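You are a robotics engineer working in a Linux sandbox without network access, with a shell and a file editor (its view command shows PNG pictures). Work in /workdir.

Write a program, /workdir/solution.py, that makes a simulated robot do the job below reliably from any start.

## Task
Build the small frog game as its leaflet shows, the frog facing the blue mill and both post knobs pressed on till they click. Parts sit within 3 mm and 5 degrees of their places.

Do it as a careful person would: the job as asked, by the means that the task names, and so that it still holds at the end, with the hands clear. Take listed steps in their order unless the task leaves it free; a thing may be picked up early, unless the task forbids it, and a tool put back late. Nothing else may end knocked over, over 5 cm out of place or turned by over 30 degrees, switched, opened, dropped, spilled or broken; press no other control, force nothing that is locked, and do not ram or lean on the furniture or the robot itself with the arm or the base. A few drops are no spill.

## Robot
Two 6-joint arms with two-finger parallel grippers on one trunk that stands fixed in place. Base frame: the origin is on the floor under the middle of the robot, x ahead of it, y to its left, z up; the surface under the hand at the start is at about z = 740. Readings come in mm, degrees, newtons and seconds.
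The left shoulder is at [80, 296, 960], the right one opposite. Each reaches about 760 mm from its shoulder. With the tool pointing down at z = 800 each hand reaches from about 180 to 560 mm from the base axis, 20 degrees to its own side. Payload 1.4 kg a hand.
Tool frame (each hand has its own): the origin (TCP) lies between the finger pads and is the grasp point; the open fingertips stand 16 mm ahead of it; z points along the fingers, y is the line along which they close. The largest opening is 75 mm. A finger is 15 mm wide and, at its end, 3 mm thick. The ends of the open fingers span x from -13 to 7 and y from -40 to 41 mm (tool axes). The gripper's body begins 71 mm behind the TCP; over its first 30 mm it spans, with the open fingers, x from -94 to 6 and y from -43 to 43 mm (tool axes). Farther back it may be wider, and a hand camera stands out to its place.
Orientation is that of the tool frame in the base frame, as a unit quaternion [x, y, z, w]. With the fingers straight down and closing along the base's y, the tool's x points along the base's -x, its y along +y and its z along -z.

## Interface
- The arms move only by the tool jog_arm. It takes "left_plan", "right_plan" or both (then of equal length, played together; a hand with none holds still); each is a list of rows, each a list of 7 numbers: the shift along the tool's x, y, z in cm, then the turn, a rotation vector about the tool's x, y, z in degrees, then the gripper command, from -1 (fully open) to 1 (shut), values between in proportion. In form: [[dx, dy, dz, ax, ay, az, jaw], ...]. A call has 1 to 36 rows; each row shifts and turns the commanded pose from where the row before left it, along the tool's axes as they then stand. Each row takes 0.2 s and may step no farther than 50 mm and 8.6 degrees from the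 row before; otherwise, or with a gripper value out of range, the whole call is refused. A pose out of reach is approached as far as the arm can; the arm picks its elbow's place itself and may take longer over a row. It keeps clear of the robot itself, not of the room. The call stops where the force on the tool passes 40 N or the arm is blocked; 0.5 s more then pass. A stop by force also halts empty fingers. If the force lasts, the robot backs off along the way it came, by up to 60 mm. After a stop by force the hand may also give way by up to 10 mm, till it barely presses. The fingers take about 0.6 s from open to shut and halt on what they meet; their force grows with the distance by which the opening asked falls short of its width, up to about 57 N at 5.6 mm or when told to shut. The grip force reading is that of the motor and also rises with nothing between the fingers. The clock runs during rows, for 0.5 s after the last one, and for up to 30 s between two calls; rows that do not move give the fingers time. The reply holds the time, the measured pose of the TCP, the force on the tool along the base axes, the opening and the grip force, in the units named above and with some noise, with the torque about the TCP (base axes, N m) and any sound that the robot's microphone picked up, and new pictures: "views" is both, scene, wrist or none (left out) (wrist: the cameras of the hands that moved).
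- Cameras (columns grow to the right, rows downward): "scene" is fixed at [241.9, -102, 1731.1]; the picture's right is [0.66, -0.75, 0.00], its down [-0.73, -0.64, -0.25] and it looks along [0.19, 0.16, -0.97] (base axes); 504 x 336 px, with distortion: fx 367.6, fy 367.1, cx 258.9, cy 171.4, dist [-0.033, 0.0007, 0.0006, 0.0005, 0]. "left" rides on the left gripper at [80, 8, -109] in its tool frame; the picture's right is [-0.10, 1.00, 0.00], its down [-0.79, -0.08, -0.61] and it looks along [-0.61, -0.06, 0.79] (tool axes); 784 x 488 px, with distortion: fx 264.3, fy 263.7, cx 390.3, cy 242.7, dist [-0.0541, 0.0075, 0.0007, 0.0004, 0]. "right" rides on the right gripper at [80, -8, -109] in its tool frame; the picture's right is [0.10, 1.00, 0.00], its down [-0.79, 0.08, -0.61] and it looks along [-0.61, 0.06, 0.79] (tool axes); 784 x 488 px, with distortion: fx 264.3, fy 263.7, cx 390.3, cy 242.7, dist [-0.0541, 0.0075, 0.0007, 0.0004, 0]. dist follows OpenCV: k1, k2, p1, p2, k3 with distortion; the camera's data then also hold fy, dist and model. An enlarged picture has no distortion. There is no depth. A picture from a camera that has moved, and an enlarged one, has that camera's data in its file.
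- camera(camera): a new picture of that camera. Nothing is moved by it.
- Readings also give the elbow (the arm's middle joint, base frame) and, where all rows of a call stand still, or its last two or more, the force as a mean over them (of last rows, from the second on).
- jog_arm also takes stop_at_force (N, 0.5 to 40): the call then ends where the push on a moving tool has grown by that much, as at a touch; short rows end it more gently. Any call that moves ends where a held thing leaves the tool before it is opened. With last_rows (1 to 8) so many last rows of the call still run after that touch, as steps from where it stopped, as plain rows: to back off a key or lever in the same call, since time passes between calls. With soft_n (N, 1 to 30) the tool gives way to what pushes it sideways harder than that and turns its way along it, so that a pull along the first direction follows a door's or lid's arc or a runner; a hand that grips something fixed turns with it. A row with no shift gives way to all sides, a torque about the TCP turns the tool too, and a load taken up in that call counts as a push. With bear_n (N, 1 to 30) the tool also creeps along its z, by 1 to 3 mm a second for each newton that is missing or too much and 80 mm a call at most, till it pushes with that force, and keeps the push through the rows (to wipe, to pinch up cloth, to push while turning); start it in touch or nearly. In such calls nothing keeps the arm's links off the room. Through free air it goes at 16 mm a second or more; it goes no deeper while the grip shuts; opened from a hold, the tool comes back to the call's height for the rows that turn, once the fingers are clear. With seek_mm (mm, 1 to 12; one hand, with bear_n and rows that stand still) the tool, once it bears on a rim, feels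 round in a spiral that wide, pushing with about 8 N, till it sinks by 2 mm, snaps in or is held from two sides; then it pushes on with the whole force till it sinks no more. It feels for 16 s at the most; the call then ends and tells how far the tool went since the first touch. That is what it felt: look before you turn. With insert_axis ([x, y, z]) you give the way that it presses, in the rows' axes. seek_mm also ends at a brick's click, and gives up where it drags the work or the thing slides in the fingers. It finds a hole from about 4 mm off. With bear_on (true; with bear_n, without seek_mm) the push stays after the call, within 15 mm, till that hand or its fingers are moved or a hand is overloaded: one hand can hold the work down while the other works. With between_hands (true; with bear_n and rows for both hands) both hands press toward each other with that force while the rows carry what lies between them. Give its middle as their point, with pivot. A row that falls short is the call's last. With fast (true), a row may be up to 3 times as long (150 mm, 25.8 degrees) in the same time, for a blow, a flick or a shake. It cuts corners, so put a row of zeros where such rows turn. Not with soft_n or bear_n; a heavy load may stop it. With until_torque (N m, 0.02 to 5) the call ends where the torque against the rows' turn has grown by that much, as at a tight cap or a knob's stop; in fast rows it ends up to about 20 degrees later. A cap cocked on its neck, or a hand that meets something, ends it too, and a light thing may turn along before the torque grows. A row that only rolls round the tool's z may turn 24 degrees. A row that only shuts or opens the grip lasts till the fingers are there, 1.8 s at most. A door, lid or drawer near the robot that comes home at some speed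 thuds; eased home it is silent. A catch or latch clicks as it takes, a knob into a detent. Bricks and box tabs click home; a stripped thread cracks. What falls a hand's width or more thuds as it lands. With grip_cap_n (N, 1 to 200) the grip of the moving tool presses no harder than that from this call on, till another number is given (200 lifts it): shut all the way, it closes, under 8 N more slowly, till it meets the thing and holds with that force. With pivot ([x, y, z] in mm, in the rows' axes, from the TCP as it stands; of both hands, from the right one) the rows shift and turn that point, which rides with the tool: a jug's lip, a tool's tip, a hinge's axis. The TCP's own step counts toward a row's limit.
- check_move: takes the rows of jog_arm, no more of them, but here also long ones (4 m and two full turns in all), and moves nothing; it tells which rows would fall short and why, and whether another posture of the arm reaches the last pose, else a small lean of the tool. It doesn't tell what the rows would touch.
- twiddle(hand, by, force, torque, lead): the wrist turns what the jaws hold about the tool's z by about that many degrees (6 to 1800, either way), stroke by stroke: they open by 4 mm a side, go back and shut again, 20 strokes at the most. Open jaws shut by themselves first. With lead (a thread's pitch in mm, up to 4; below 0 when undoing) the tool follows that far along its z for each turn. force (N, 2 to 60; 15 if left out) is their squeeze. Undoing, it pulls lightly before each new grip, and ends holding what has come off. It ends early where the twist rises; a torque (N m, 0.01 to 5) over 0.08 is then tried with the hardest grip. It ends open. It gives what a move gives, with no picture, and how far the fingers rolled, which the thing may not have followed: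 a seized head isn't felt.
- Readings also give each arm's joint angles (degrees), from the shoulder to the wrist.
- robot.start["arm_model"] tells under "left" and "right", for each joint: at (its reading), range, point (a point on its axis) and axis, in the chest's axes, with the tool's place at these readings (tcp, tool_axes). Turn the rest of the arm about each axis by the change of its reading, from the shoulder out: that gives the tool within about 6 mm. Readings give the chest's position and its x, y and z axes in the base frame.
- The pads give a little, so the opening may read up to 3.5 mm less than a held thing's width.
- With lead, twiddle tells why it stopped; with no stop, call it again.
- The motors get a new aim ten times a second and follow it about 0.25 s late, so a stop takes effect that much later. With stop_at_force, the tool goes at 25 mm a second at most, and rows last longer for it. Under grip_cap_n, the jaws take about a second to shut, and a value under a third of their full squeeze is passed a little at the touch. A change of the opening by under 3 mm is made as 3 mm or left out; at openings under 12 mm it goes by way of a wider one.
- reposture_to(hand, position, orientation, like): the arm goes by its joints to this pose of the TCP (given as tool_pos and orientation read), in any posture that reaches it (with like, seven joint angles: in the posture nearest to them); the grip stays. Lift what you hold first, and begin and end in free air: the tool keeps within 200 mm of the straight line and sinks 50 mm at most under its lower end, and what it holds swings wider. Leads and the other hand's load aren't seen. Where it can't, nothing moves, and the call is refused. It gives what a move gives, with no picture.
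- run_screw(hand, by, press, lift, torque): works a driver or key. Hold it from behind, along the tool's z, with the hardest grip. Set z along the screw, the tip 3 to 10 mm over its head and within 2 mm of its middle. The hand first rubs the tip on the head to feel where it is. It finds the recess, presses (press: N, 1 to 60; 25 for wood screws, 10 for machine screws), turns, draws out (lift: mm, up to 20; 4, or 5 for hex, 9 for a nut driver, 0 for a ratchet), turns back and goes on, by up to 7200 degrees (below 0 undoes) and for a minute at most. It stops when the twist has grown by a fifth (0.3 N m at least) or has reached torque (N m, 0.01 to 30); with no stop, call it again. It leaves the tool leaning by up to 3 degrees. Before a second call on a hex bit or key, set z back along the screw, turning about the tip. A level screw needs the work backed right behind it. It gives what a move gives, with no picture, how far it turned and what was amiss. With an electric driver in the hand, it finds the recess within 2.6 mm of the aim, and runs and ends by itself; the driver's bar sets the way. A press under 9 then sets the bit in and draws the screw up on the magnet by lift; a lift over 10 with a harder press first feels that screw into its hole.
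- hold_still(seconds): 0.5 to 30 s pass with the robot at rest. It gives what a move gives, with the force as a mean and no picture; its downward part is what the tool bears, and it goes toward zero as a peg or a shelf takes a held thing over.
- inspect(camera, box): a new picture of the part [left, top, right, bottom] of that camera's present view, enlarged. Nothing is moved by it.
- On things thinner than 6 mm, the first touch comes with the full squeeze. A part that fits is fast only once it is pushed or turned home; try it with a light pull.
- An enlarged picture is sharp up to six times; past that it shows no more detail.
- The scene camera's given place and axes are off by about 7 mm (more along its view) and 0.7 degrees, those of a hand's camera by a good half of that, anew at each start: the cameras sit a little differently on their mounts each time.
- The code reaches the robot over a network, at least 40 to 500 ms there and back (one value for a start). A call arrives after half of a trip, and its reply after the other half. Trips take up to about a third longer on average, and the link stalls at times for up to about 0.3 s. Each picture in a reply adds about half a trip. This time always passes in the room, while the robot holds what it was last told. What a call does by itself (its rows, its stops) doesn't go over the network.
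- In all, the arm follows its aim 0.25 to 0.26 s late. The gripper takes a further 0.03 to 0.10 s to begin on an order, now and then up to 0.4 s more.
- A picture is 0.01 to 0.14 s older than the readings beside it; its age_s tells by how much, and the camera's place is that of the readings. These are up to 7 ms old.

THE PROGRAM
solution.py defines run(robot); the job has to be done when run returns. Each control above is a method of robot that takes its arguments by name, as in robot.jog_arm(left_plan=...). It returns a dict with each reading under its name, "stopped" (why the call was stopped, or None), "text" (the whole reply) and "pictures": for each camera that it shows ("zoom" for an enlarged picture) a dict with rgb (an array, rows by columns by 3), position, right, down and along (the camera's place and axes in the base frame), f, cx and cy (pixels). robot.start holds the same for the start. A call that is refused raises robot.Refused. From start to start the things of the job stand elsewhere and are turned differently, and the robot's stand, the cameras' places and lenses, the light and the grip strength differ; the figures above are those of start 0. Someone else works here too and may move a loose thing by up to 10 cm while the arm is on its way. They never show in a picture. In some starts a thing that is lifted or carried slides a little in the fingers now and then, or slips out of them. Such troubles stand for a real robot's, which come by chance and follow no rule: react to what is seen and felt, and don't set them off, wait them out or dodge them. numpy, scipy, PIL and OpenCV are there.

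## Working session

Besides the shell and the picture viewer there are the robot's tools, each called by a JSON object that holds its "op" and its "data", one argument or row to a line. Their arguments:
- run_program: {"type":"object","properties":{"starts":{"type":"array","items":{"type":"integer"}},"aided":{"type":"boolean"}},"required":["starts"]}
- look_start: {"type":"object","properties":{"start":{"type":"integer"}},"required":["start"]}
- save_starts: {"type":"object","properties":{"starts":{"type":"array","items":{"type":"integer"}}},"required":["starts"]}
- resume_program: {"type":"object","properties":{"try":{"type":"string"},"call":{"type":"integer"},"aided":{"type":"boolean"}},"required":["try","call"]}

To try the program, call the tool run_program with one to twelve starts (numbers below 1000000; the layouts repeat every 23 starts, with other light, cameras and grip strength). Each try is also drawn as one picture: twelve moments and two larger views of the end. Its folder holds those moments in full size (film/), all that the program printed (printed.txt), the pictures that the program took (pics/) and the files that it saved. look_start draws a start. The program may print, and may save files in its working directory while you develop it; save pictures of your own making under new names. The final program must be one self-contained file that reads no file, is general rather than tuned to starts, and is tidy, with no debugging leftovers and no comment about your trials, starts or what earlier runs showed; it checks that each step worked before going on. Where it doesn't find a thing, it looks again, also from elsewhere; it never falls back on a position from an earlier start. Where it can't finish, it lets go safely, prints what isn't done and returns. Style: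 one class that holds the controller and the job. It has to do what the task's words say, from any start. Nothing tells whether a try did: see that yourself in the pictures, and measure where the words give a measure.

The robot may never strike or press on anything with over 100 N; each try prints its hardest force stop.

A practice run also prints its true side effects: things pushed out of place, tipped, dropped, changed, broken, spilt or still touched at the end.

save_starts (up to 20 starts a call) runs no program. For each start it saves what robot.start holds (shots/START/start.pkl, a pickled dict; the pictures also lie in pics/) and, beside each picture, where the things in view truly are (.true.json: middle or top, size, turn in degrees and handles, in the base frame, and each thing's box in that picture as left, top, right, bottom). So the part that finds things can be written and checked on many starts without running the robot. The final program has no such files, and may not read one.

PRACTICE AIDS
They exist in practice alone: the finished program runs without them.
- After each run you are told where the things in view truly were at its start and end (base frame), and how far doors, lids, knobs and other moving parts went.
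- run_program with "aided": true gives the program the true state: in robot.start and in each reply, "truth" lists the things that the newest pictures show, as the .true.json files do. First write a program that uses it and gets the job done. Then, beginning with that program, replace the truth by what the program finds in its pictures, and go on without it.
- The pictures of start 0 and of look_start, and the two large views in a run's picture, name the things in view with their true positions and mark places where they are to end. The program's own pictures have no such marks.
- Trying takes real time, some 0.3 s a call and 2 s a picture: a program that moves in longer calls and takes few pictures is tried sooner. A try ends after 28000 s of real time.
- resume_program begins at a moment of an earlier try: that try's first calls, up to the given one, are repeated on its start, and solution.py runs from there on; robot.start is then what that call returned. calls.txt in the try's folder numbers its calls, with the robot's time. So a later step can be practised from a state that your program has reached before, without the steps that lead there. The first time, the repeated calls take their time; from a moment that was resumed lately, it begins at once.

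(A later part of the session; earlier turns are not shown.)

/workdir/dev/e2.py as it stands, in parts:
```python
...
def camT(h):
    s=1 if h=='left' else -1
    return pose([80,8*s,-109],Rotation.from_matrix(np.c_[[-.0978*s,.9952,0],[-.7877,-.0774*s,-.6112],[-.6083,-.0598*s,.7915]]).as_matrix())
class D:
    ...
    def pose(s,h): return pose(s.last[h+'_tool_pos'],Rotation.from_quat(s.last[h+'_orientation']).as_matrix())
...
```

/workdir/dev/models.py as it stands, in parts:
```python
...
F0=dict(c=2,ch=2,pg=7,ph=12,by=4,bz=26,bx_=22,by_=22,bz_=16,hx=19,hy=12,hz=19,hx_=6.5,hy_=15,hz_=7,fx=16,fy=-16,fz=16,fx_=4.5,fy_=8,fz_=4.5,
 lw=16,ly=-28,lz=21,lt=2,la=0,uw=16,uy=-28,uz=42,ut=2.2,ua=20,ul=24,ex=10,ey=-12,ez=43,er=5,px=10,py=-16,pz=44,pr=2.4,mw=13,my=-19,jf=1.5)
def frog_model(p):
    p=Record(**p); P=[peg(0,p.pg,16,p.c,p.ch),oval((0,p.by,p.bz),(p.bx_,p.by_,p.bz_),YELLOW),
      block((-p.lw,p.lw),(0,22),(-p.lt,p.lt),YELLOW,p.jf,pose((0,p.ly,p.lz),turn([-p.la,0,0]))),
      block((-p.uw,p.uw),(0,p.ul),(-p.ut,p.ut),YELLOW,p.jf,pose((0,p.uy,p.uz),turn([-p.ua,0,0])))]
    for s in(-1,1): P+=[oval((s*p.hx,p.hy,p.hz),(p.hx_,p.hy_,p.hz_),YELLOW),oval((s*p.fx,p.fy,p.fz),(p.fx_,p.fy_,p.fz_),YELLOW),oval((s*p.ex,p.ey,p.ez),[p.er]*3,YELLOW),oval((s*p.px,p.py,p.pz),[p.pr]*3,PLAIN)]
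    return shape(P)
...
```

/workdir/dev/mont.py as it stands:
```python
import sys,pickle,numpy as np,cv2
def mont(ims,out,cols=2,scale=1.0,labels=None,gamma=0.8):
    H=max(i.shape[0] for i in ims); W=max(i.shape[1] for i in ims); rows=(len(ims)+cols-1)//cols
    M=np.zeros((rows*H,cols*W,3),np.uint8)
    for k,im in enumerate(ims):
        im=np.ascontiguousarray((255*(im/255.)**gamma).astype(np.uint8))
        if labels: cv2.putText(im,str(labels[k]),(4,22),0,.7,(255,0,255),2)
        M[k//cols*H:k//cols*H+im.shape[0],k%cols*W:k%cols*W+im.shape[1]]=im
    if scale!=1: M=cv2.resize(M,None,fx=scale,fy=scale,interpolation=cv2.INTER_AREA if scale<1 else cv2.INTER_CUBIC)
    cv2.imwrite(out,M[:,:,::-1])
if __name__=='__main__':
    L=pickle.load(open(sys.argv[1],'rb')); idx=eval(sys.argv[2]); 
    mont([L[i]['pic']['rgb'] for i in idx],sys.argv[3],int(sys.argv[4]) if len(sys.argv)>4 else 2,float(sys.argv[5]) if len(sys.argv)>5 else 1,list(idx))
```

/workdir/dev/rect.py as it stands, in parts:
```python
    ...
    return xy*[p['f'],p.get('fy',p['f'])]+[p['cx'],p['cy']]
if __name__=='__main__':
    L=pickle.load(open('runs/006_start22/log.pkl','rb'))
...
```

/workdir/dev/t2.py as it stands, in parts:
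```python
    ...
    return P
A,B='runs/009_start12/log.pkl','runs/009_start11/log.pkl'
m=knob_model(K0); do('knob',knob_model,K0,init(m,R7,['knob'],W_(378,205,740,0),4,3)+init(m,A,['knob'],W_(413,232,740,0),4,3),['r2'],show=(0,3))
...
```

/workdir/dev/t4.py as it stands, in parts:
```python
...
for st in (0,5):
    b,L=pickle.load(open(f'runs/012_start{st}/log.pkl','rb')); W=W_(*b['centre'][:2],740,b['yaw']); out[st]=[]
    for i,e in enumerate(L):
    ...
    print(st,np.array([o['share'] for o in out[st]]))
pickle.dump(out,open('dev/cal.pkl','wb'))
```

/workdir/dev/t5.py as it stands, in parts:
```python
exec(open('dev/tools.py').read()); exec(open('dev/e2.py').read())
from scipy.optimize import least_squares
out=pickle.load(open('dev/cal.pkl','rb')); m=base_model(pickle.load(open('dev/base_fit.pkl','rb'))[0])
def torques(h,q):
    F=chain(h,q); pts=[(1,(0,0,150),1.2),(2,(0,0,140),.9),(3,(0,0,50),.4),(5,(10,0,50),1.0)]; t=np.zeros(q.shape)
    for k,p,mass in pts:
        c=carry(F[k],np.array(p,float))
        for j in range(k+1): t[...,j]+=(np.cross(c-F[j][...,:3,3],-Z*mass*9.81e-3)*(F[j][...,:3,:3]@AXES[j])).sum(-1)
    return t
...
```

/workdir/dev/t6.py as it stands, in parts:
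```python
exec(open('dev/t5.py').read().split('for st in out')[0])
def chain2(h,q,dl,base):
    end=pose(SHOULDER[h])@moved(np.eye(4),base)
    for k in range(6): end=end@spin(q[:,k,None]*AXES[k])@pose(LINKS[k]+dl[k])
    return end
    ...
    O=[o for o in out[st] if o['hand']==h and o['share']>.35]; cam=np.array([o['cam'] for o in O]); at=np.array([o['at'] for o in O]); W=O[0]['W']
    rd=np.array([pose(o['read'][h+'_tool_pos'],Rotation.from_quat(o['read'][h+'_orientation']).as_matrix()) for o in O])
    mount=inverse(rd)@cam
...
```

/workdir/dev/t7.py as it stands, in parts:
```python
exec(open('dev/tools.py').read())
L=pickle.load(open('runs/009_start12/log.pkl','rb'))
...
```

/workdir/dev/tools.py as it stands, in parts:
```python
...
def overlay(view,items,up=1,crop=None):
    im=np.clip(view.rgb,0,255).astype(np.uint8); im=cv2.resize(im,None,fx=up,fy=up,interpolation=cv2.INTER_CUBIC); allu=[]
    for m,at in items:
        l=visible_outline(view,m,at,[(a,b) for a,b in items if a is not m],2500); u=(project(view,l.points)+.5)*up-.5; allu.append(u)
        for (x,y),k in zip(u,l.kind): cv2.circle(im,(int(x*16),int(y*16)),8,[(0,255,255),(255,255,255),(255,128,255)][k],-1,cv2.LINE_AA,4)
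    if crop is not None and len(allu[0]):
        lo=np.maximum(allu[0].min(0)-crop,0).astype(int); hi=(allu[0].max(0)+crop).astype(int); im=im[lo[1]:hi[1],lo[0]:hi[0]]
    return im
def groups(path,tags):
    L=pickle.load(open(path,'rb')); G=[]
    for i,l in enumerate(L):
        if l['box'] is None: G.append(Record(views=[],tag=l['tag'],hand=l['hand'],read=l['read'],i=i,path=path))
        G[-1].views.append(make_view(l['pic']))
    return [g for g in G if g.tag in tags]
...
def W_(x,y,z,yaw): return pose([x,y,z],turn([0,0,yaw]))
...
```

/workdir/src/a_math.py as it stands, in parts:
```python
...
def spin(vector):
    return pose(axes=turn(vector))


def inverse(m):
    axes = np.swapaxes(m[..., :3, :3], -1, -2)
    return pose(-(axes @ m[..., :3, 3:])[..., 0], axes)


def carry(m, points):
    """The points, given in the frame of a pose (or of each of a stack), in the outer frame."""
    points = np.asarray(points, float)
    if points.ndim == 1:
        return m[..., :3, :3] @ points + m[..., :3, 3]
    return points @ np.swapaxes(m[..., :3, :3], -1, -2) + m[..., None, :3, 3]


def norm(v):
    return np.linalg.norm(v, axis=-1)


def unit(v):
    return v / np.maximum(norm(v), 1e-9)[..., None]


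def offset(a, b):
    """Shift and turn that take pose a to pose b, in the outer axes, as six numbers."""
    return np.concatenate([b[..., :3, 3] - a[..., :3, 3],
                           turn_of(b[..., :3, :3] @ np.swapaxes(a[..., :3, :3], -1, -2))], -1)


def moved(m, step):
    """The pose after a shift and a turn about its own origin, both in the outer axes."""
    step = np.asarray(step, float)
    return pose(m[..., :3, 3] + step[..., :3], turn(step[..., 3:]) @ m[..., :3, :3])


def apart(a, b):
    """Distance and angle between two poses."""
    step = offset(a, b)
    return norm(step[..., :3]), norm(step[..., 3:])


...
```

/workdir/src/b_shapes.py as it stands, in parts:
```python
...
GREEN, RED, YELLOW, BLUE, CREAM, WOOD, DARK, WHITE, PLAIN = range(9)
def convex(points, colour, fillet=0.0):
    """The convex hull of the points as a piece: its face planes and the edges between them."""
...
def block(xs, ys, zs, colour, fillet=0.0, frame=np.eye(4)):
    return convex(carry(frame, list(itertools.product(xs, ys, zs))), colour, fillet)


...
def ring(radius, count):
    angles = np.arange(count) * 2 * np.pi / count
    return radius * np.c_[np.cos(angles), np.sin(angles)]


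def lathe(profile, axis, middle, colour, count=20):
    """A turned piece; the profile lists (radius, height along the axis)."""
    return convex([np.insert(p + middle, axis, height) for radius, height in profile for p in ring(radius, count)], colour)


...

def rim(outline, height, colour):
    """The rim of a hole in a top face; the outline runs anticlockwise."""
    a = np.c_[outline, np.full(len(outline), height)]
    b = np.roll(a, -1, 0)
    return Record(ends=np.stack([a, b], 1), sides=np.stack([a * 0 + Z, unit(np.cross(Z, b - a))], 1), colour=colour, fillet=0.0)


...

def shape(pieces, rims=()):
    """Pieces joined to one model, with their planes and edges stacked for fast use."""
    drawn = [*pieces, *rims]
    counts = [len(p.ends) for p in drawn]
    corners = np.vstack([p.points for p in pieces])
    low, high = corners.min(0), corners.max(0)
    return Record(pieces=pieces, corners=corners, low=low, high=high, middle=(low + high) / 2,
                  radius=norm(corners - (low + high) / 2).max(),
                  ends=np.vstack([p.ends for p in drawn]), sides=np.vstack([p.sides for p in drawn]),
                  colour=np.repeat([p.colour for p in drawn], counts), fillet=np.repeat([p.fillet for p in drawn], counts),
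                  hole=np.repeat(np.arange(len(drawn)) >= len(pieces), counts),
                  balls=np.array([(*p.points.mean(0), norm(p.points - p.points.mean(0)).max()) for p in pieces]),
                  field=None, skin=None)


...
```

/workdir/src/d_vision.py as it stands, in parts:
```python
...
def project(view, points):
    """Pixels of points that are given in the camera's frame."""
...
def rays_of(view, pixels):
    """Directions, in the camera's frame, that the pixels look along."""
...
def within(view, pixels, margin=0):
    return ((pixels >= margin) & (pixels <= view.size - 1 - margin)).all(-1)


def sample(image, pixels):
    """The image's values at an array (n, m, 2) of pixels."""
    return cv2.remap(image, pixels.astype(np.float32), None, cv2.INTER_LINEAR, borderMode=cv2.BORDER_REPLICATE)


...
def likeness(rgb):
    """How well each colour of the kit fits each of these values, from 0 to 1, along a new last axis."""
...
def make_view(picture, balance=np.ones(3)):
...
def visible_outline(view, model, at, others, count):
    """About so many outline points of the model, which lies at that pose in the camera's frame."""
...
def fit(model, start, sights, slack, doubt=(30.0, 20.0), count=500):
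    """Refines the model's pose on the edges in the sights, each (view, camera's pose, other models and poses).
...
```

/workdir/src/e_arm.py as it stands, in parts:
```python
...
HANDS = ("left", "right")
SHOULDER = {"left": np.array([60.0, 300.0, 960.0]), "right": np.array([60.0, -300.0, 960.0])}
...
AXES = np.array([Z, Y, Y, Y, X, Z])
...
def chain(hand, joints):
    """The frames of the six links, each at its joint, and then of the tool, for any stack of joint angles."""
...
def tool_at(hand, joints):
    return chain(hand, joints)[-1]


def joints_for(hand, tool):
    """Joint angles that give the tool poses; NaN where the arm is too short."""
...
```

View /workdir/pics/a.png

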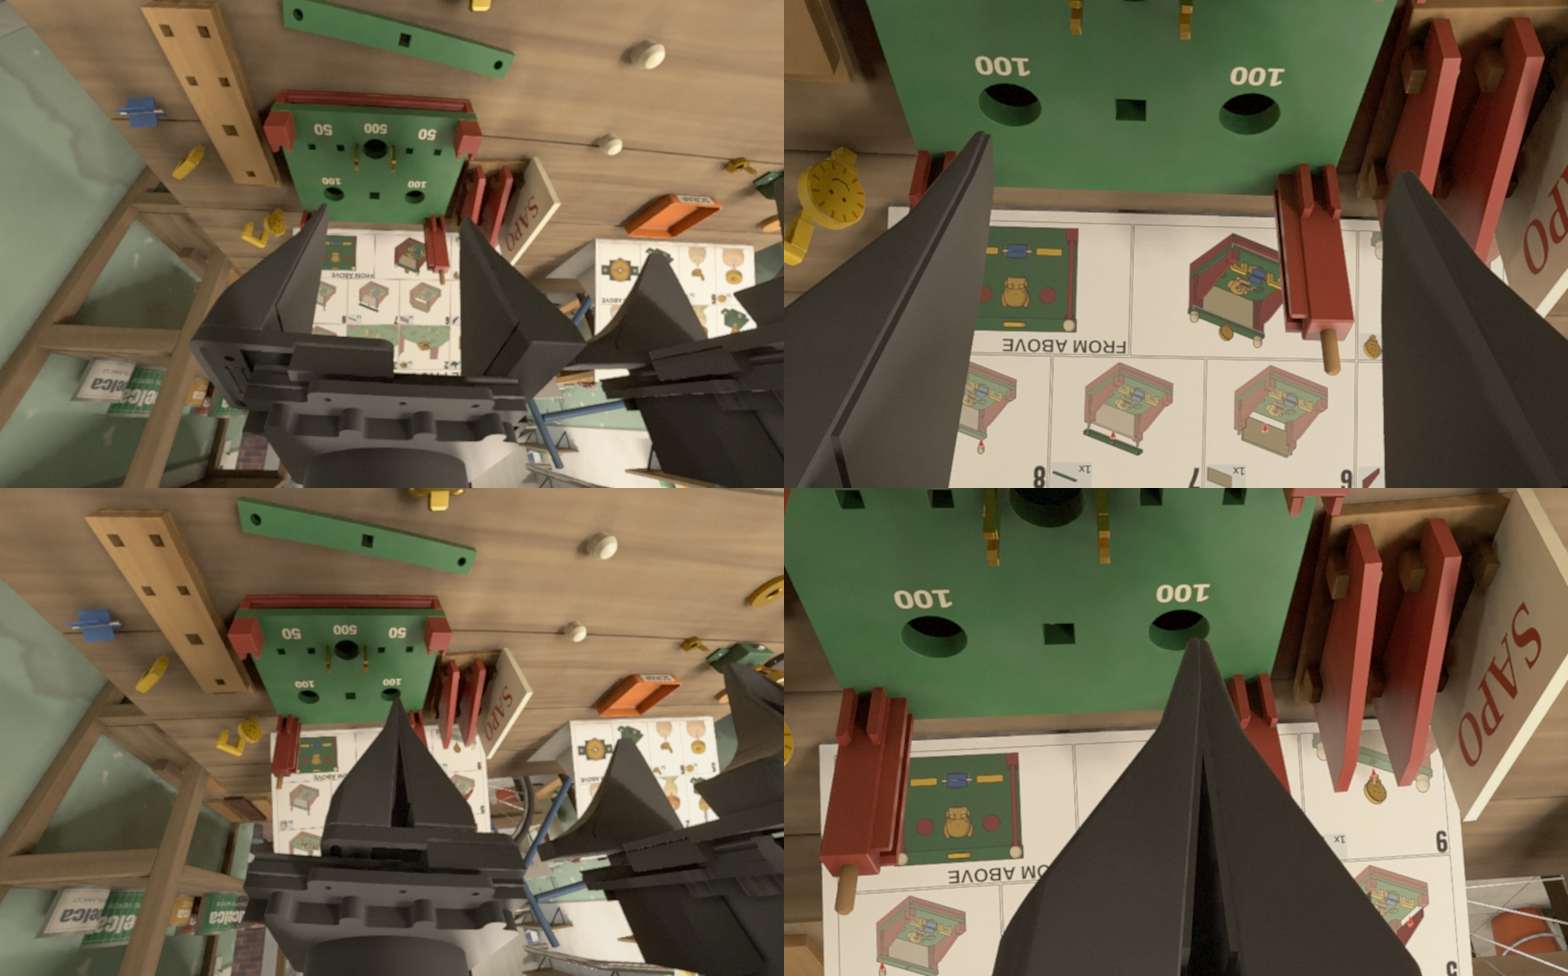

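```bash
cd /workdir; export OMP_NUM_THREADS=1; cat > dev/t8.py <<'E'
exec(open('dev/t6.py').read().split('\nfor st in out')[0])
MOUNT={}
im=np.full((800,1400,3),255,np.uint8); cols=[(255,0,0),(0,160,0),(0,0,255),(200,120,0)]; n=0
for x in range(-10,71,10): cv2.line(im,(100+x*8,0),(100+x*8,800),(220,220,220)); cv2.putText(im,str(x),(100+x*8,12),0,.4,(0,0,0))
for x in range(-70,11,10): cv2.line(im,(1300+x*8,0),(1300+x*8,800),(220,220,220)); cv2.putText(im,str(x),(1300+x*8,12),0,.4,(0,0,0))
for z in range(-70,21,10): cv2.line(im,(0,180-z*8),(1400,180-z*8),(220,220,220)); cv2.putText(im,str(z),(0,180-z*8),0,.4,(0,0,0))
for st in out:
  b,L=pickle.load(open(f'runs/012_start{st}/log.pkl','rb'))
  for h in HANDS:
    O=[o for o in out[st] if o['hand']==h and o['share']>.35]; cam=np.array([o['cam'] for o in O]); at=np.array([o['at'] for o in O]); W=O[0]['W']
    rd=np.array([pose(o['read'][h+'_tool_pos'],Rotation.from_quat(o['read'][h+'_orientation']).as_matrix()) for o in O])
    M=moved(camT(h),offset(camT(h),inverse(rd)@cam).mean(0)); q=joints_for(h,cam@inverse(M)); tq=torques(h,q); sg=np.tanh(np.array([o['q']-o['q0'] for o in O]))
    def res(x): return offset(W@pose([0,0,60]),chain2(h,q+x[:6]+x[12:18]*tq+x[18:24]*sg,np.zeros((6,3)),x[24:30])@M@moved(np.eye(4),x[6:12])@at@pose([0,0,60]))
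    sd=np.r_[[2]*6,[4]*3,[.5]*3,[1]*6,[1]*6,[10]*3,[1]*3]
    x=least_squares(lambda x:np.r_[(res(x)/[.4,.4,.4,.1,.1,.1]).ravel(),x/sd],np.zeros(30),loss='soft_l1').x
    C=MOUNT[st,h]=M@moved(np.eye(4),x[6:12]); print(st,h,offset(camT(h),C),'off',x[:6],'flex',x[12:18],'play',x[18:24],'root',x[24:30])
    pics=np.array([e['pic']['rgb'] for e in L if 'pic' in e and e['hand']==h]).astype(np.float32); v=make_view([e for e in L if 'pic' in e and e['hand']==h][0]['pic'])
    g=np.percentile(pics.max(3),80,axis=0); g=cv2.resize(g,None,fx=4,fy=4,interpolation=cv2.INTER_LINEAR); mk=(g<(np.median(g[1100:1300,1000:1100])+np.median(g[700:800,1400:1700]))/2).astype(np.uint8)
    _,lab=cv2.connectedComponents(mk); mk=lab==lab[1900,1560]
    for r in range(700,1400,2):
        c=np.flatnonzero(np.diff(mk[r].astype(int)))
        if len(c)!=4: continue
        d=rays_of(v,np.c_[(c+1)/4-.5,np.full(4,(r+.5)/4-.5)])@C[:3,:3].T; o=C[:3,3]
        for k,s in((0,-1),(3,1)):
            p=o+d[k]*(6.5-o[0])/d[k,0]; cv2.circle(im,(int(100+(s*p[1]-37.55)*8),int(180-p[2]*8)),1,cols[n],-1)
        for k,s in((1,-1),(2,1)):
            p=o+d[k]*(s*37.55-o[1])/d[k,1]; cv2.circle(im,(int(1300+p[0]*8),int(180-p[2]*8)),1,cols[n],-1)
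    n+=1
pickle.dump(MOUNT,open('dev/mount.pkl','wb')); cv2.imwrite('pics/b.png',cv2.resize(im,None,fx=.75,fy=.75,interpolation=cv2.INTER_AREA)[...,::-1])
E
python3 dev/t8.py
```

```text
0 left [ 1.99  0.41 -1.36  0.   -0.6  -0.07] off [-0.57  0.43 -0.08 -0.51 -2.28 -0.45] flex [-0.    0.06  0.12  0.3   0.88  0.38] play [-0.16 -0.03 -0.   -0.   -0.04 -0.02] root [-0.32 -1.89 -1.31 -0.14 -1.38 -0.14]
0 right [ 4.22  0.9  -2.96 -0.07 -0.46 -0.09] off [-0.2   0.22 -0.3  -2.14 -0.96 -1.78] flex [0.   0.04 0.06 0.3  0.87 0.64] play [-0.14 -0.04 -0.02 -0.02 -0.03 -0.06] root [-9.03 -0.67 -0.44 -0.17 -0.75 -0.05]
5 left [ 2.33  1.29 -4.72 -0.02 -0.07  0.06] off [ 0.76  0.13 -0.24  3.03  1.    1.63] flex [-0.    0.05  0.03  0.31  0.96  0.41] play [-0.16 -0.05 -0.01 -0.01 -0.02 -0.03] root [ 7.9  -3.95 -4.    0.28 -0.68  0.18]
5 right [-6.75 -0.72  0.37 -0.32  0.06 -0.01] off [ 1.07  0.64 -0.38  4.44  2.1  -0.98] flex [-0.    0.04  0.18  0.35  0.62 -0.33] play [-0.13 -0.04  0.02 -0.   -0.03 -0.04] root [21.02 -2.57 -5.08 -0.47 -1.37  0.24]
```

View /workdir/pics/b.png

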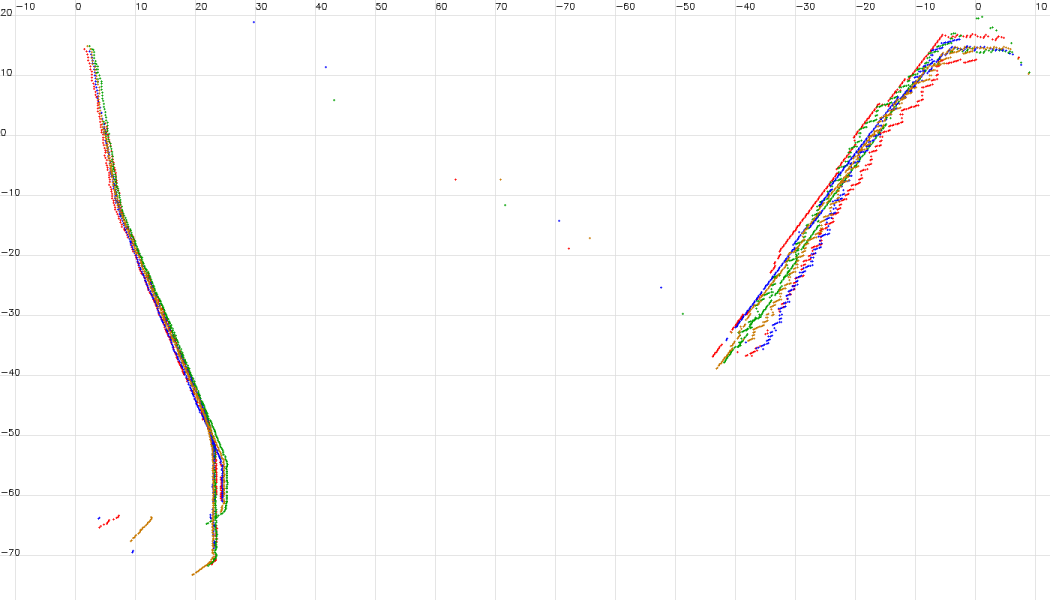

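```bash
cd /workdir; export OMP_NUM_THREADS=1; cat >> src/e_arm.py <<'E'


def flex(hand, joints):
    """By how many degrees the links give under their own weight."""
    frames, torques = chain(hand, joints), np.zeros(np.shape(joints))
    for link, middle, kilograms in ((1, (0, 0, 150), 1.2), (2, (0, 0, 140), 0.9), (3, (0, 0, 50), 0.4), (5, (10, 0, 50), 1.0)):
        for k in range(1, link + 1):
            lever = carry(frames[link], middle) - frames[k][..., :3, 3]
            torques[..., k] += (np.cross(lever, -Z * kilograms * 9.81e-3) * (frames[k][..., :3, :3] @ AXES[k])).sum(-1)
    return torques * (0, 0.05, 0.1, 0.3, 0.8, 0.3)


def true_tool(hand, errors, joints):
    """Where the tool is at these joint readings. The errors are those of the joints' zeros and of the arm's footing."""
    footing = moved(pose(SHOULDER[hand]), errors[6:12]) @ pose(-SHOULDER[hand])
    return footing @ tool_at(hand, joints + errors[:6] + flex(hand, joints))


def readings_for(hand, errors, tool):
    """The joint readings at which the tool truly has these poses."""
    footing = moved(pose(SHOULDER[hand]), errors[6:12]) @ pose(-SHOULDER[hand])
    joints = joints_for(hand, inverse(footing) @ tool)
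    return joints - errors[:6] - flex(hand, np.nan_to_num(joints))
E
cat > dev/t9.py <<'E'
exec(open('dev/tools.py').read()); exec(open('dev/e2.py').read())
out=pickle.load(open('dev/cal.pkl','rb'))
def calviews(st):
    b,L=pickle.load(open(f'runs/012_start{st}/log.pkl','rb')); V=[]
    for o in out[st]:
        v=make_view(L[o['i']]['pic']); v.camera=o['W']@inverse(o['at']); V.append(v)
    return V
if __name__=='__main__':
  ims=[]
  for st,W in((5,W_(415,-260,740,-90)),(0,W_(449,-151,740,-83))):
    V=calviews(st)
    for z in ((24,) if st==0 else (24,10)):
        gx,gy=np.meshgrid(np.arange(-140,140,.2),np.arange(50,-50,-.2)); P=carry(W,np.stack([gx,gy,gx*0+z],-1).reshape(-1,3)); S=[]
        for v in sorted(V,key=lambda v:norm(v.camera[:2,3]-W[:2,3]))[:16]:
            u=project(v,carry(inverse(v.camera),P)).reshape(*gx.shape,2); s=sample(v.rgb,u); s[~within(v,u)|(s.max(-1)<60)&(u[...,1]>215)]=np.nan; S.append(s)
        im=np.nan_to_num(np.nanmedian(S,0)).astype(np.uint8).copy()
        for x in range(-120,121,20): cv2.putText(im,str(x),((x+140)*5,12),0,.4,(255,255,255)); cv2.line(im,((x+140)*5,0),((x+140)*5,25),(255,255,255))
        ims.append(im)
  cv2.imwrite('pics/b.png',cv2.resize(np.vstack(ims[:2]),None,fx=.8,fy=.8,interpolation=cv2.INTER_AREA)[...,::-1])
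E
python3 dev/t9.py 2>&1 | grep -v -i warn
```

```text
(no output)
```

View /workdir/pics/b.png

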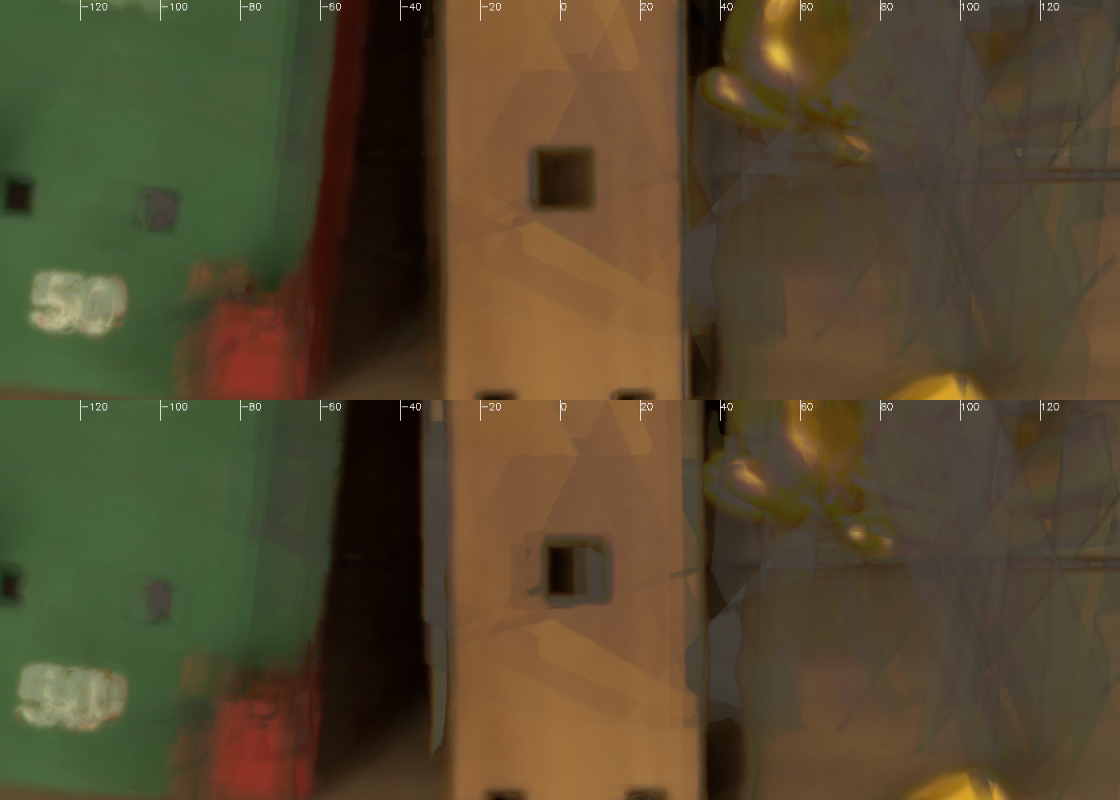

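```bash
cd /workdir; export OMP_NUM_THREADS=1; cat > dev/t10.py <<'E'
exec(open('dev/t9.py').read().split("if __name__")[0])
V=calviews(5); W=W_(415,-260,740,-90); ims=[]
gy,gx=np.meshgrid(np.arange(-130,130,.25),np.arange(-40,40,.25)); P=carry(W,np.stack([gx,gy,gx*0+24],-1).reshape(-1,3)); S=[]
for v in sorted(V,key=lambda v:norm(v.camera[:2,3]-W[:2,3]))[:20]:
    u=project(v,carry(inverse(v.camera),P)).reshape(*gx.shape,2); s=sample(v.rgb,u); s[~within(v,u)|(s[...,0]<s[...,2]*1.3)&(u[...,1]>215)]=np.nan; S.append(s)
im=np.nan_to_num(np.nanmedian(S,0)).astype(np.uint8).copy()
for x in range(-120,121,10): cv2.putText(im,str(x),((x+130)*4,12),0,.35,(255,255,255)); cv2.line(im,((x+130)*4,0),((x+130)*4,25),(255,255,255))
L=pickle.load(open('runs/009_start11/log.pkl','rb')); I=[i for i,l in enumerate(L) if l['tag']=='sun' and l['box']]
b=np.hstack([cv2.resize(L[i]['pic']['rgb'],(346,215),interpolation=cv2.INTER_AREA) for i in I[:3]]); b=np.pad(b,((0,0),(0,1040-b.shape[1]),(0,0)))
cv2.imwrite('pics/b.png',np.vstack([im,b])[...,::-1])
E
python3 dev/t10.py 2>&1 | grep -v -i warn
```

```text
(no output)
```

View /workdir/pics/b.png

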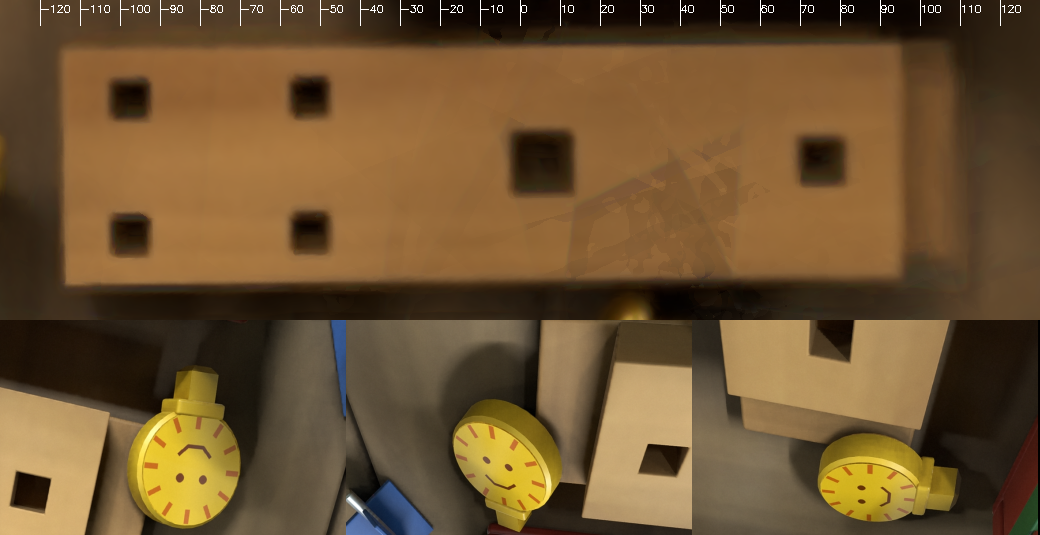

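```bash
cd /workdir; export OMP_NUM_THREADS=1; python3 - <<'E'
s=open('src/b_shapes.py').read()
s=s.replace('''def rim(outline''','''def loft(sections, colour):
    """Pieces between rectangular sections (z, xs, ys), without the edges at which they join."""
    pieces = [convex([(x, y, z) for z, xs, ys in pair for x in xs for y in ys], colour) for pair in zip(sections, sections[1:])]
    for piece in pieces:
        free = (np.abs(piece.sides[:, :, 2]).max(1) < 0.999) | (piece.ends[:, :, 2] == sections[0][0]).all(1)
        piece.ends, piece.sides = piece.ends[free], piece.sides[free]
    return pieces


def rim(outline''')
s=s.replace('''    return Record(pieces=pieces, corners=corners, low=low''','''    return Record(pieces=pieces, corners=corners[ConvexHull(corners).vertices], low=low''')
s=s.replace('''                  field=None, skin=None)
''','''                  field=None, skin=skin_of(pieces, spacing) if spacing else None)


def depth_in(pieces, points):
    """How far the points lie outside the nearest piece, by its planes; below 0 inside."""
    return np.min([(points @ p.planes[:, :3].T + p.planes[:, 3]).max(-1) for p in pieces], 0)


def skin_of(pieces, spacing):
    """Points spread over the pieces' outer surface, about so far apart, with their corners."""
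    points = [p.points for p in pieces]
    for a, b, c in np.vstack([p.triangles for p in pieces]):
        count = int(max(norm(b - a), norm(c - a), norm(c - b)) / spacing * 1.5) + 1
        i, j = np.triu_indices(count + 1)
        points.append(a + np.outer(i / count, b - a) + np.outer((j - i) / count, c - a))
    points = np.vstack(points)
    points = points[depth_in(pieces, points) > -0.01]
    return points[np.unique(np.round(points / spacing + 0.13), axis=0, return_index=True)[1]]


def distance_to(model, points):
    """Distance of points, given in the model's frame, from its surface; below 0 inside."""
    if model.field is None:
        cell, low = max(1.0, model.radius / 75), model.low - 12
        grid = np.moveaxis(np.indices(np.ceil((model.high + 12 - low) / cell).astype(int) + 1, np.float32), 0, -1) * cell + low
        values = np.full(grid.shape[:3], 12.0, np.float32)
        for piece in model.pieces:
            near = tuple(map(slice, ((piece.points.min(0) - model.low) / cell).astype(int),
                             ((piece.points.max(0) + 12 - low) / cell).astype(int) + 2))
            values[near] = np.minimum(values[near], depth_in([piece], grid[near]))
        far = (ndimage.distance_transform_edt(values > cell / 2) - 0.6) * cell
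        model.field = Record(low=low, cell=cell, values=np.where(values > cell, np.maximum(values, far), values))
    field = model.field
    cells = (points - field.low) / field.cell
    inside = np.clip(cells, 0, np.array(field.values.shape) - 1)
    values = ndimage.map_coordinates(field.values, inside.reshape(-1, 3).T, order=1, mode="nearest").reshape(points.shape[:-1])
    return np.where(values > 0, np.maximum(np.hypot(values, norm(cells - inside) * field.cell),
                                           norm(points - np.clip(points, model.low, model.high))), values)
''')
s=s.replace("def shape(pieces, rims=()):","def shape(pieces, rims=(), spacing=None):")
open('src/b_shapes.py','w').write(s)
s=open('src/d_vision.py').read()
s+='''

def tangent_planes(view, camera, pixels):
    """Sixteen planes through the camera that touch the pixels' outline: unit normals and offsets."""
    rays = rays_of(view, pixels) @ camera[:3, :3].T
    middle = unit(rays.mean(0))
    first = unit(np.cross(middle, camera[:3, 1]))
    ways = ring(1, 16) @ [first, np.cross(middle, first)]
    normals = unit(ways - ((rays @ ways.T) / (rays @ middle)[:, None]).max(0)[:, None] * middle)
    return normals, normals @ camera[:3, 3]


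def poses_within(model, blobs, near, turns, count):
    """The poses, among these turns, in which the model best fills the blobs, each (view, camera's pose, mask)."""
    planes = [tangent_planes(view, camera, cv2.convexHull(cv2.findNonZero(mask))[:, 0]) for view, camera, mask in blobs]
    normals, offsets = (np.concatenate(column) for column in zip(*planes))
    corners = np.float32(model.corners - model.middle)
    wanted = offsets - normals @ near - np.stack([(np.float32(normal @ turns) @ corners.T).max(1) for normal in normals], 1)
    weights = np.ones_like(wanted)
    for _ in range(3):
        shifts = np.linalg.solve((weights @ (normals[:, :, None] * normals[:, None]).reshape(-1, 9)).reshape(-1, 3, 3)
                                 + 0.01 * np.eye(3), ((weights * wanted) @ normals)[..., None])[..., 0]
        misses = wanted - shifts @ normals.T
        weights = 1 / (1 + (misses / 2) ** 2)
    costs = np.log1p((misses / 1.5) ** 2).mean(1)
    best = np.argsort(costs)[:600]
    poses, costs = pose(near + shifts[best], turns[best]) @ pose(-model.middle), costs[best]
    for view, camera, mask in blobs:
        outside = cv2.distanceTransform(1 - mask, cv2.DIST_L2, 3) * norm(near - camera[:3, 3]) / view.focal[0]
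        points = carry(inverse(camera) @ poses, model.skin[::len(model.skin) // 250 + 1])
        costs = costs + 3 * np.log1p(sample(outside, project(view, points)) ** 2).mean(1) / len(blobs)
    chosen = []
    for k in np.argsort(costs):
        if len(chosen) < count and all(apart(poses[k], poses[j] @ same)[1] > 22 for j in chosen for same in model.same):
            chosen.append(k)
    return poses[chosen], costs[chosen]
'''
open('src/d_vision.py','w').write(s)
E
cat > dev/t11.py <<'E'
exec(open('dev/tools.py').read()); exec(open('dev/e2.py').read())
def gripper(gap):
    P=[]
    for s in(-1,1): P+=loft([(z,xs,[s*(gap/2+y) for y in ys]) for z,xs,ys in((15.5,(-5,5.5),(0,2.3)),(-12,(-26,6.5),(0,7)),(-52,(-70,6.5),(4,23.5)),(-68,(-94,6.5),(5,24)))],DARK)
    P+=[block((-94,6),(-43,43),(-68,-101),DARK),lathe([(30,-101),(30,-166)],2,(-44,0),DARK,12),block((70,95),(-20,4),(-100,-125),DARK)]
    return shape(P)
L=pickle.load(open('runs/010_start11/log.pkl','rb')); ims=[]; m=gripper(75.1)
for l in L[:8]:
    v=make_view(l['pic']); W=l['tool'] if 'tool' in l else l['read']['tool']
    like=(v.rgb.max(2)<70)*1.; li=visible_outline(v,m,inverse(v.camera)@W,[],300); u=project(v,li.points); n=unit(project(v,li.points+.05*li.across)-u); k=li.kind==1; u,n=u[k],n[k]
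    if len(u)<10: continue
    S=np.array(list(itertools.product(range(-90,91,3),repeat=2)))[:,None]
    a=np.clip(u+S-4*n,0,v.size-1).astype(int); b=np.clip(u+S+4*n,0,v.size-1).astype(int)
    s=S[(like[a[...,1],a[...,0]]-like[b[...,1],b[...,0]]).sum(1).argmax(),0]
    W=v.camera@spin(np.degrees(np.cross(rays_of(v,u.mean(0)),rays_of(v,u.mean(0)+s))))@inverse(v.camera)@W
    r=fit(m,W,[(v,v.camera,[])],6,(5,2)); v.rgb=(v.rgb/255)**.6*255
    ims.append(cv2.resize(overlay(v,[(m,inverse(v.camera)@r.pose)]),(470,292),interpolation=cv2.INTER_AREA))
ims=(ims+[ims[0]*0]*6)[:6]
cv2.imwrite('pics/b.png',np.vstack([np.hstack(ims[:3]),np.hstack(ims[3:])])[...,::-1])
E
python3 dev/t11.py
```

```text
(no output)
```

View /workdir/pics/b.png

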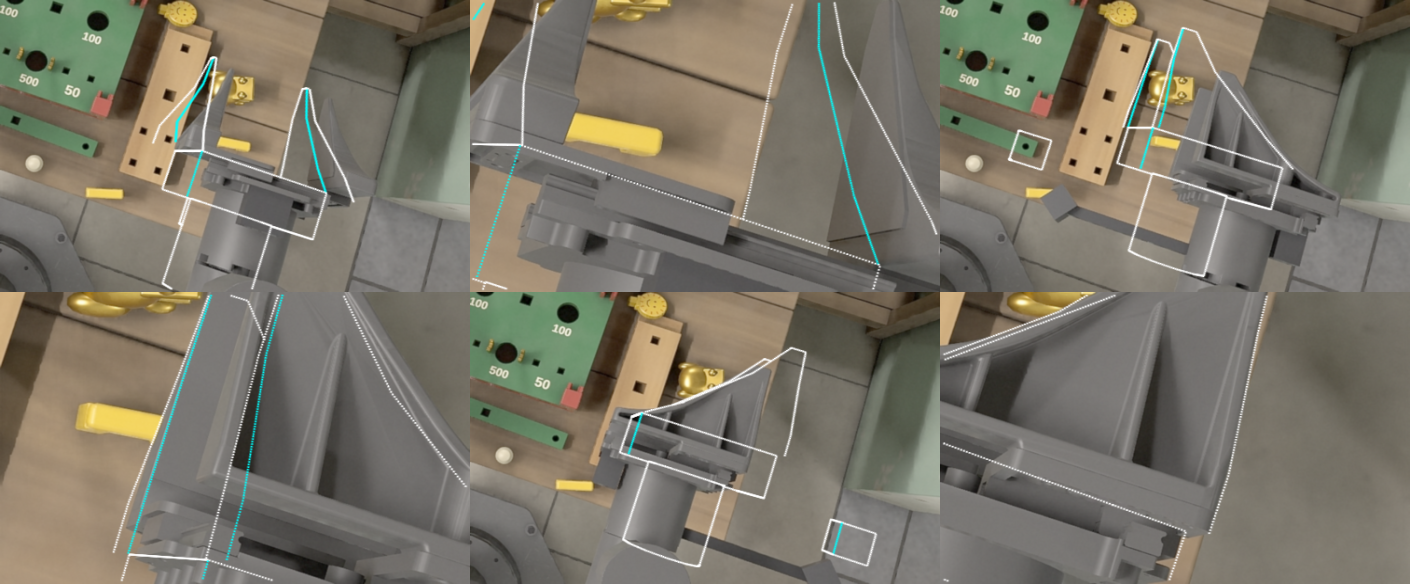

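```bash
cd /workdir; export OMP_NUM_THREADS=1; cat > dev/t12.py <<'E'
exec(open('dev/tools.py').read())
TURNS=Rotation.random(12000,random_state=0).as_matrix()
def blob(v,colour,near):
    mk=(likeness(v.rgb)[...,colour]>.4).astype(np.uint8); mk=cv2.morphologyEx(mk,cv2.MORPH_CLOSE,np.ones((7,7),np.uint8))
    n,lab,st,ce=cv2.connectedComponentsWithStats(mk); u=project(v,carry(inverse(v.camera),near))
    k=1+np.argmax(st[1:,4]/(1+(norm(ce[1:]-u)/100)**2)); mk=(lab==k).astype(np.uint8)
    return ndimage.binary_fill_holes(mk).astype(np.uint8)
def anyinit(m,path,tag,near,colour=YELLOW,same=[np.eye(4)]):
    m=shape(m.pieces,spacing=3); m.same=same; G=[]
    for g in groups(path,[tag]):
        v=g.views[-1]; mk=blob(v,colour,np.array(near,float)); c=np.argwhere(mk).mean(0)[::-1]; nr=carry(v.camera,rays_of(v,c)*norm(v.camera[:3,3]-near))
        t=time.time(); ps,cs=poses_within(m,[(v,v.camera,mk)],nr,TURNS,10); t1=time.time()
        R=[fit(m,p,[(v,v.camera,[])],5,(10,15),300) for p in ps]; k=np.argmax([r.share for r in R]); g.at=inverse(v.camera)@R[k].pose; G.append(g)
        print(g.i,k,cs[:3],np.sort([r.share for r in R])[::-1][:4],'up',R[k].pose[:3,2],'x',R[k].pose[:3,0],round(t1-t,2),round(time.time()-t1,2))
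    return G
if __name__=='__main__':
    x=pickle.load(open('dev/frog0.pkl','rb')); P=x[0] if isinstance(x,tuple) else x; print({k:round(float(v),1) for k,v in P.items()})
    m=frog_model(F0); G=anyinit(m,'runs/009_start12/log.pkl','frog',(263,1,763))
    ims=[]
    for g in G[:6]:
        v=g.views[-1]; c=project(v,carry(g.at,m.middle)); r=42*v.focal[0]/norm(carry(g.at,m.middle)); im=overlay(v,[(m,g.at)]); k=230/r
        ims.append(cv2.warpAffine(im,np.array([[k,0,230-k*c[0]],[0,k,230-k*c[1]]]),(460,460)))
    ims=(ims+[ims[0]*0]*6)[:6]; cv2.imwrite('pics/b.png',np.vstack([np.hstack(ims[:3]),np.hstack(ims[3:])])[...,::-1])
E
python3 dev/t12.py
```

```text
{'c': 2.0, 'ch': 2.0, 'pg': 7.0, 'ph': 12.0, 'by': 4.0, 'bz': 26.0, 'bx_': 23.8, 'by_': 21.0, 'bz_': 16.1, 'hx': 18.6, 'hy': 10.8, 'hz': 20.9, 'hx_': 6.4, 'hy_': 14.5, 'hz_': 9.2, 'fx': 16.2, 'fy': -16.4, 'fz': 17.0, 'fx_': 4.3, 'fy_': 7.5, 'fz_': 4.3, 'lw': 15.6, 'ly': -28.8, 'lz': 24.5, 'lt': 2.3, 'la': 1.5, 'uw': 15.6, 'uy': -27.8, 'uz': 45.8, 'ut': 2.2, 'ua': 19.7, 'ul': 25.4, 'ex': 9.8, 'ey': -12.4, 'ez': 47.6, 'er': 5.2, 'px': 10.3, 'py': -16.3, 'pz': 48.9, 'pr': 2.5, 'mw': 13.0, 'my': -19.0, 'jf': 1.5}
0 4 [1.09 1.2  1.26] [0.28 0.22 0.18 0.18] up [-0.66 -0.34  0.67] x [-0.02  0.9   0.44] 0.06 0.19
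2 0 [0.28 0.49 0.52] [0.27 0.25 0.22 0.2 ] up [-0.94 -0.15 -0.32] x [ 0.32 -0.   -0.95] 0.06 0.18
4 4 [0.76 1.16 1.19] [0.19 0.18 0.17 0.17] up [-0.98 -0.03 -0.21] x [ 0.09 -0.95 -0.3 ] 0.06 0.22
6 0 [0.31 0.52 0.58] [0.27 0.22 0.21 0.2 ] up [-0.89 -0.16 -0.42] x [ 0.43 -0.02 -0.9 ] 0.06 0.2
8 0 [0.74 1.17 1.29] [0.23 0.21 0.19 0.19] up [-0.93 -0.23 -0.28] x [ 0.29 -0.03 -0.96] 0.06 0.22
10 1 [0.81 0.88 1.24] [0.2  0.2  0.2  0.18] up [-0.88 -0.15 -0.44] x [ 0.26  0.61 -0.75] 0.06 0.2
```

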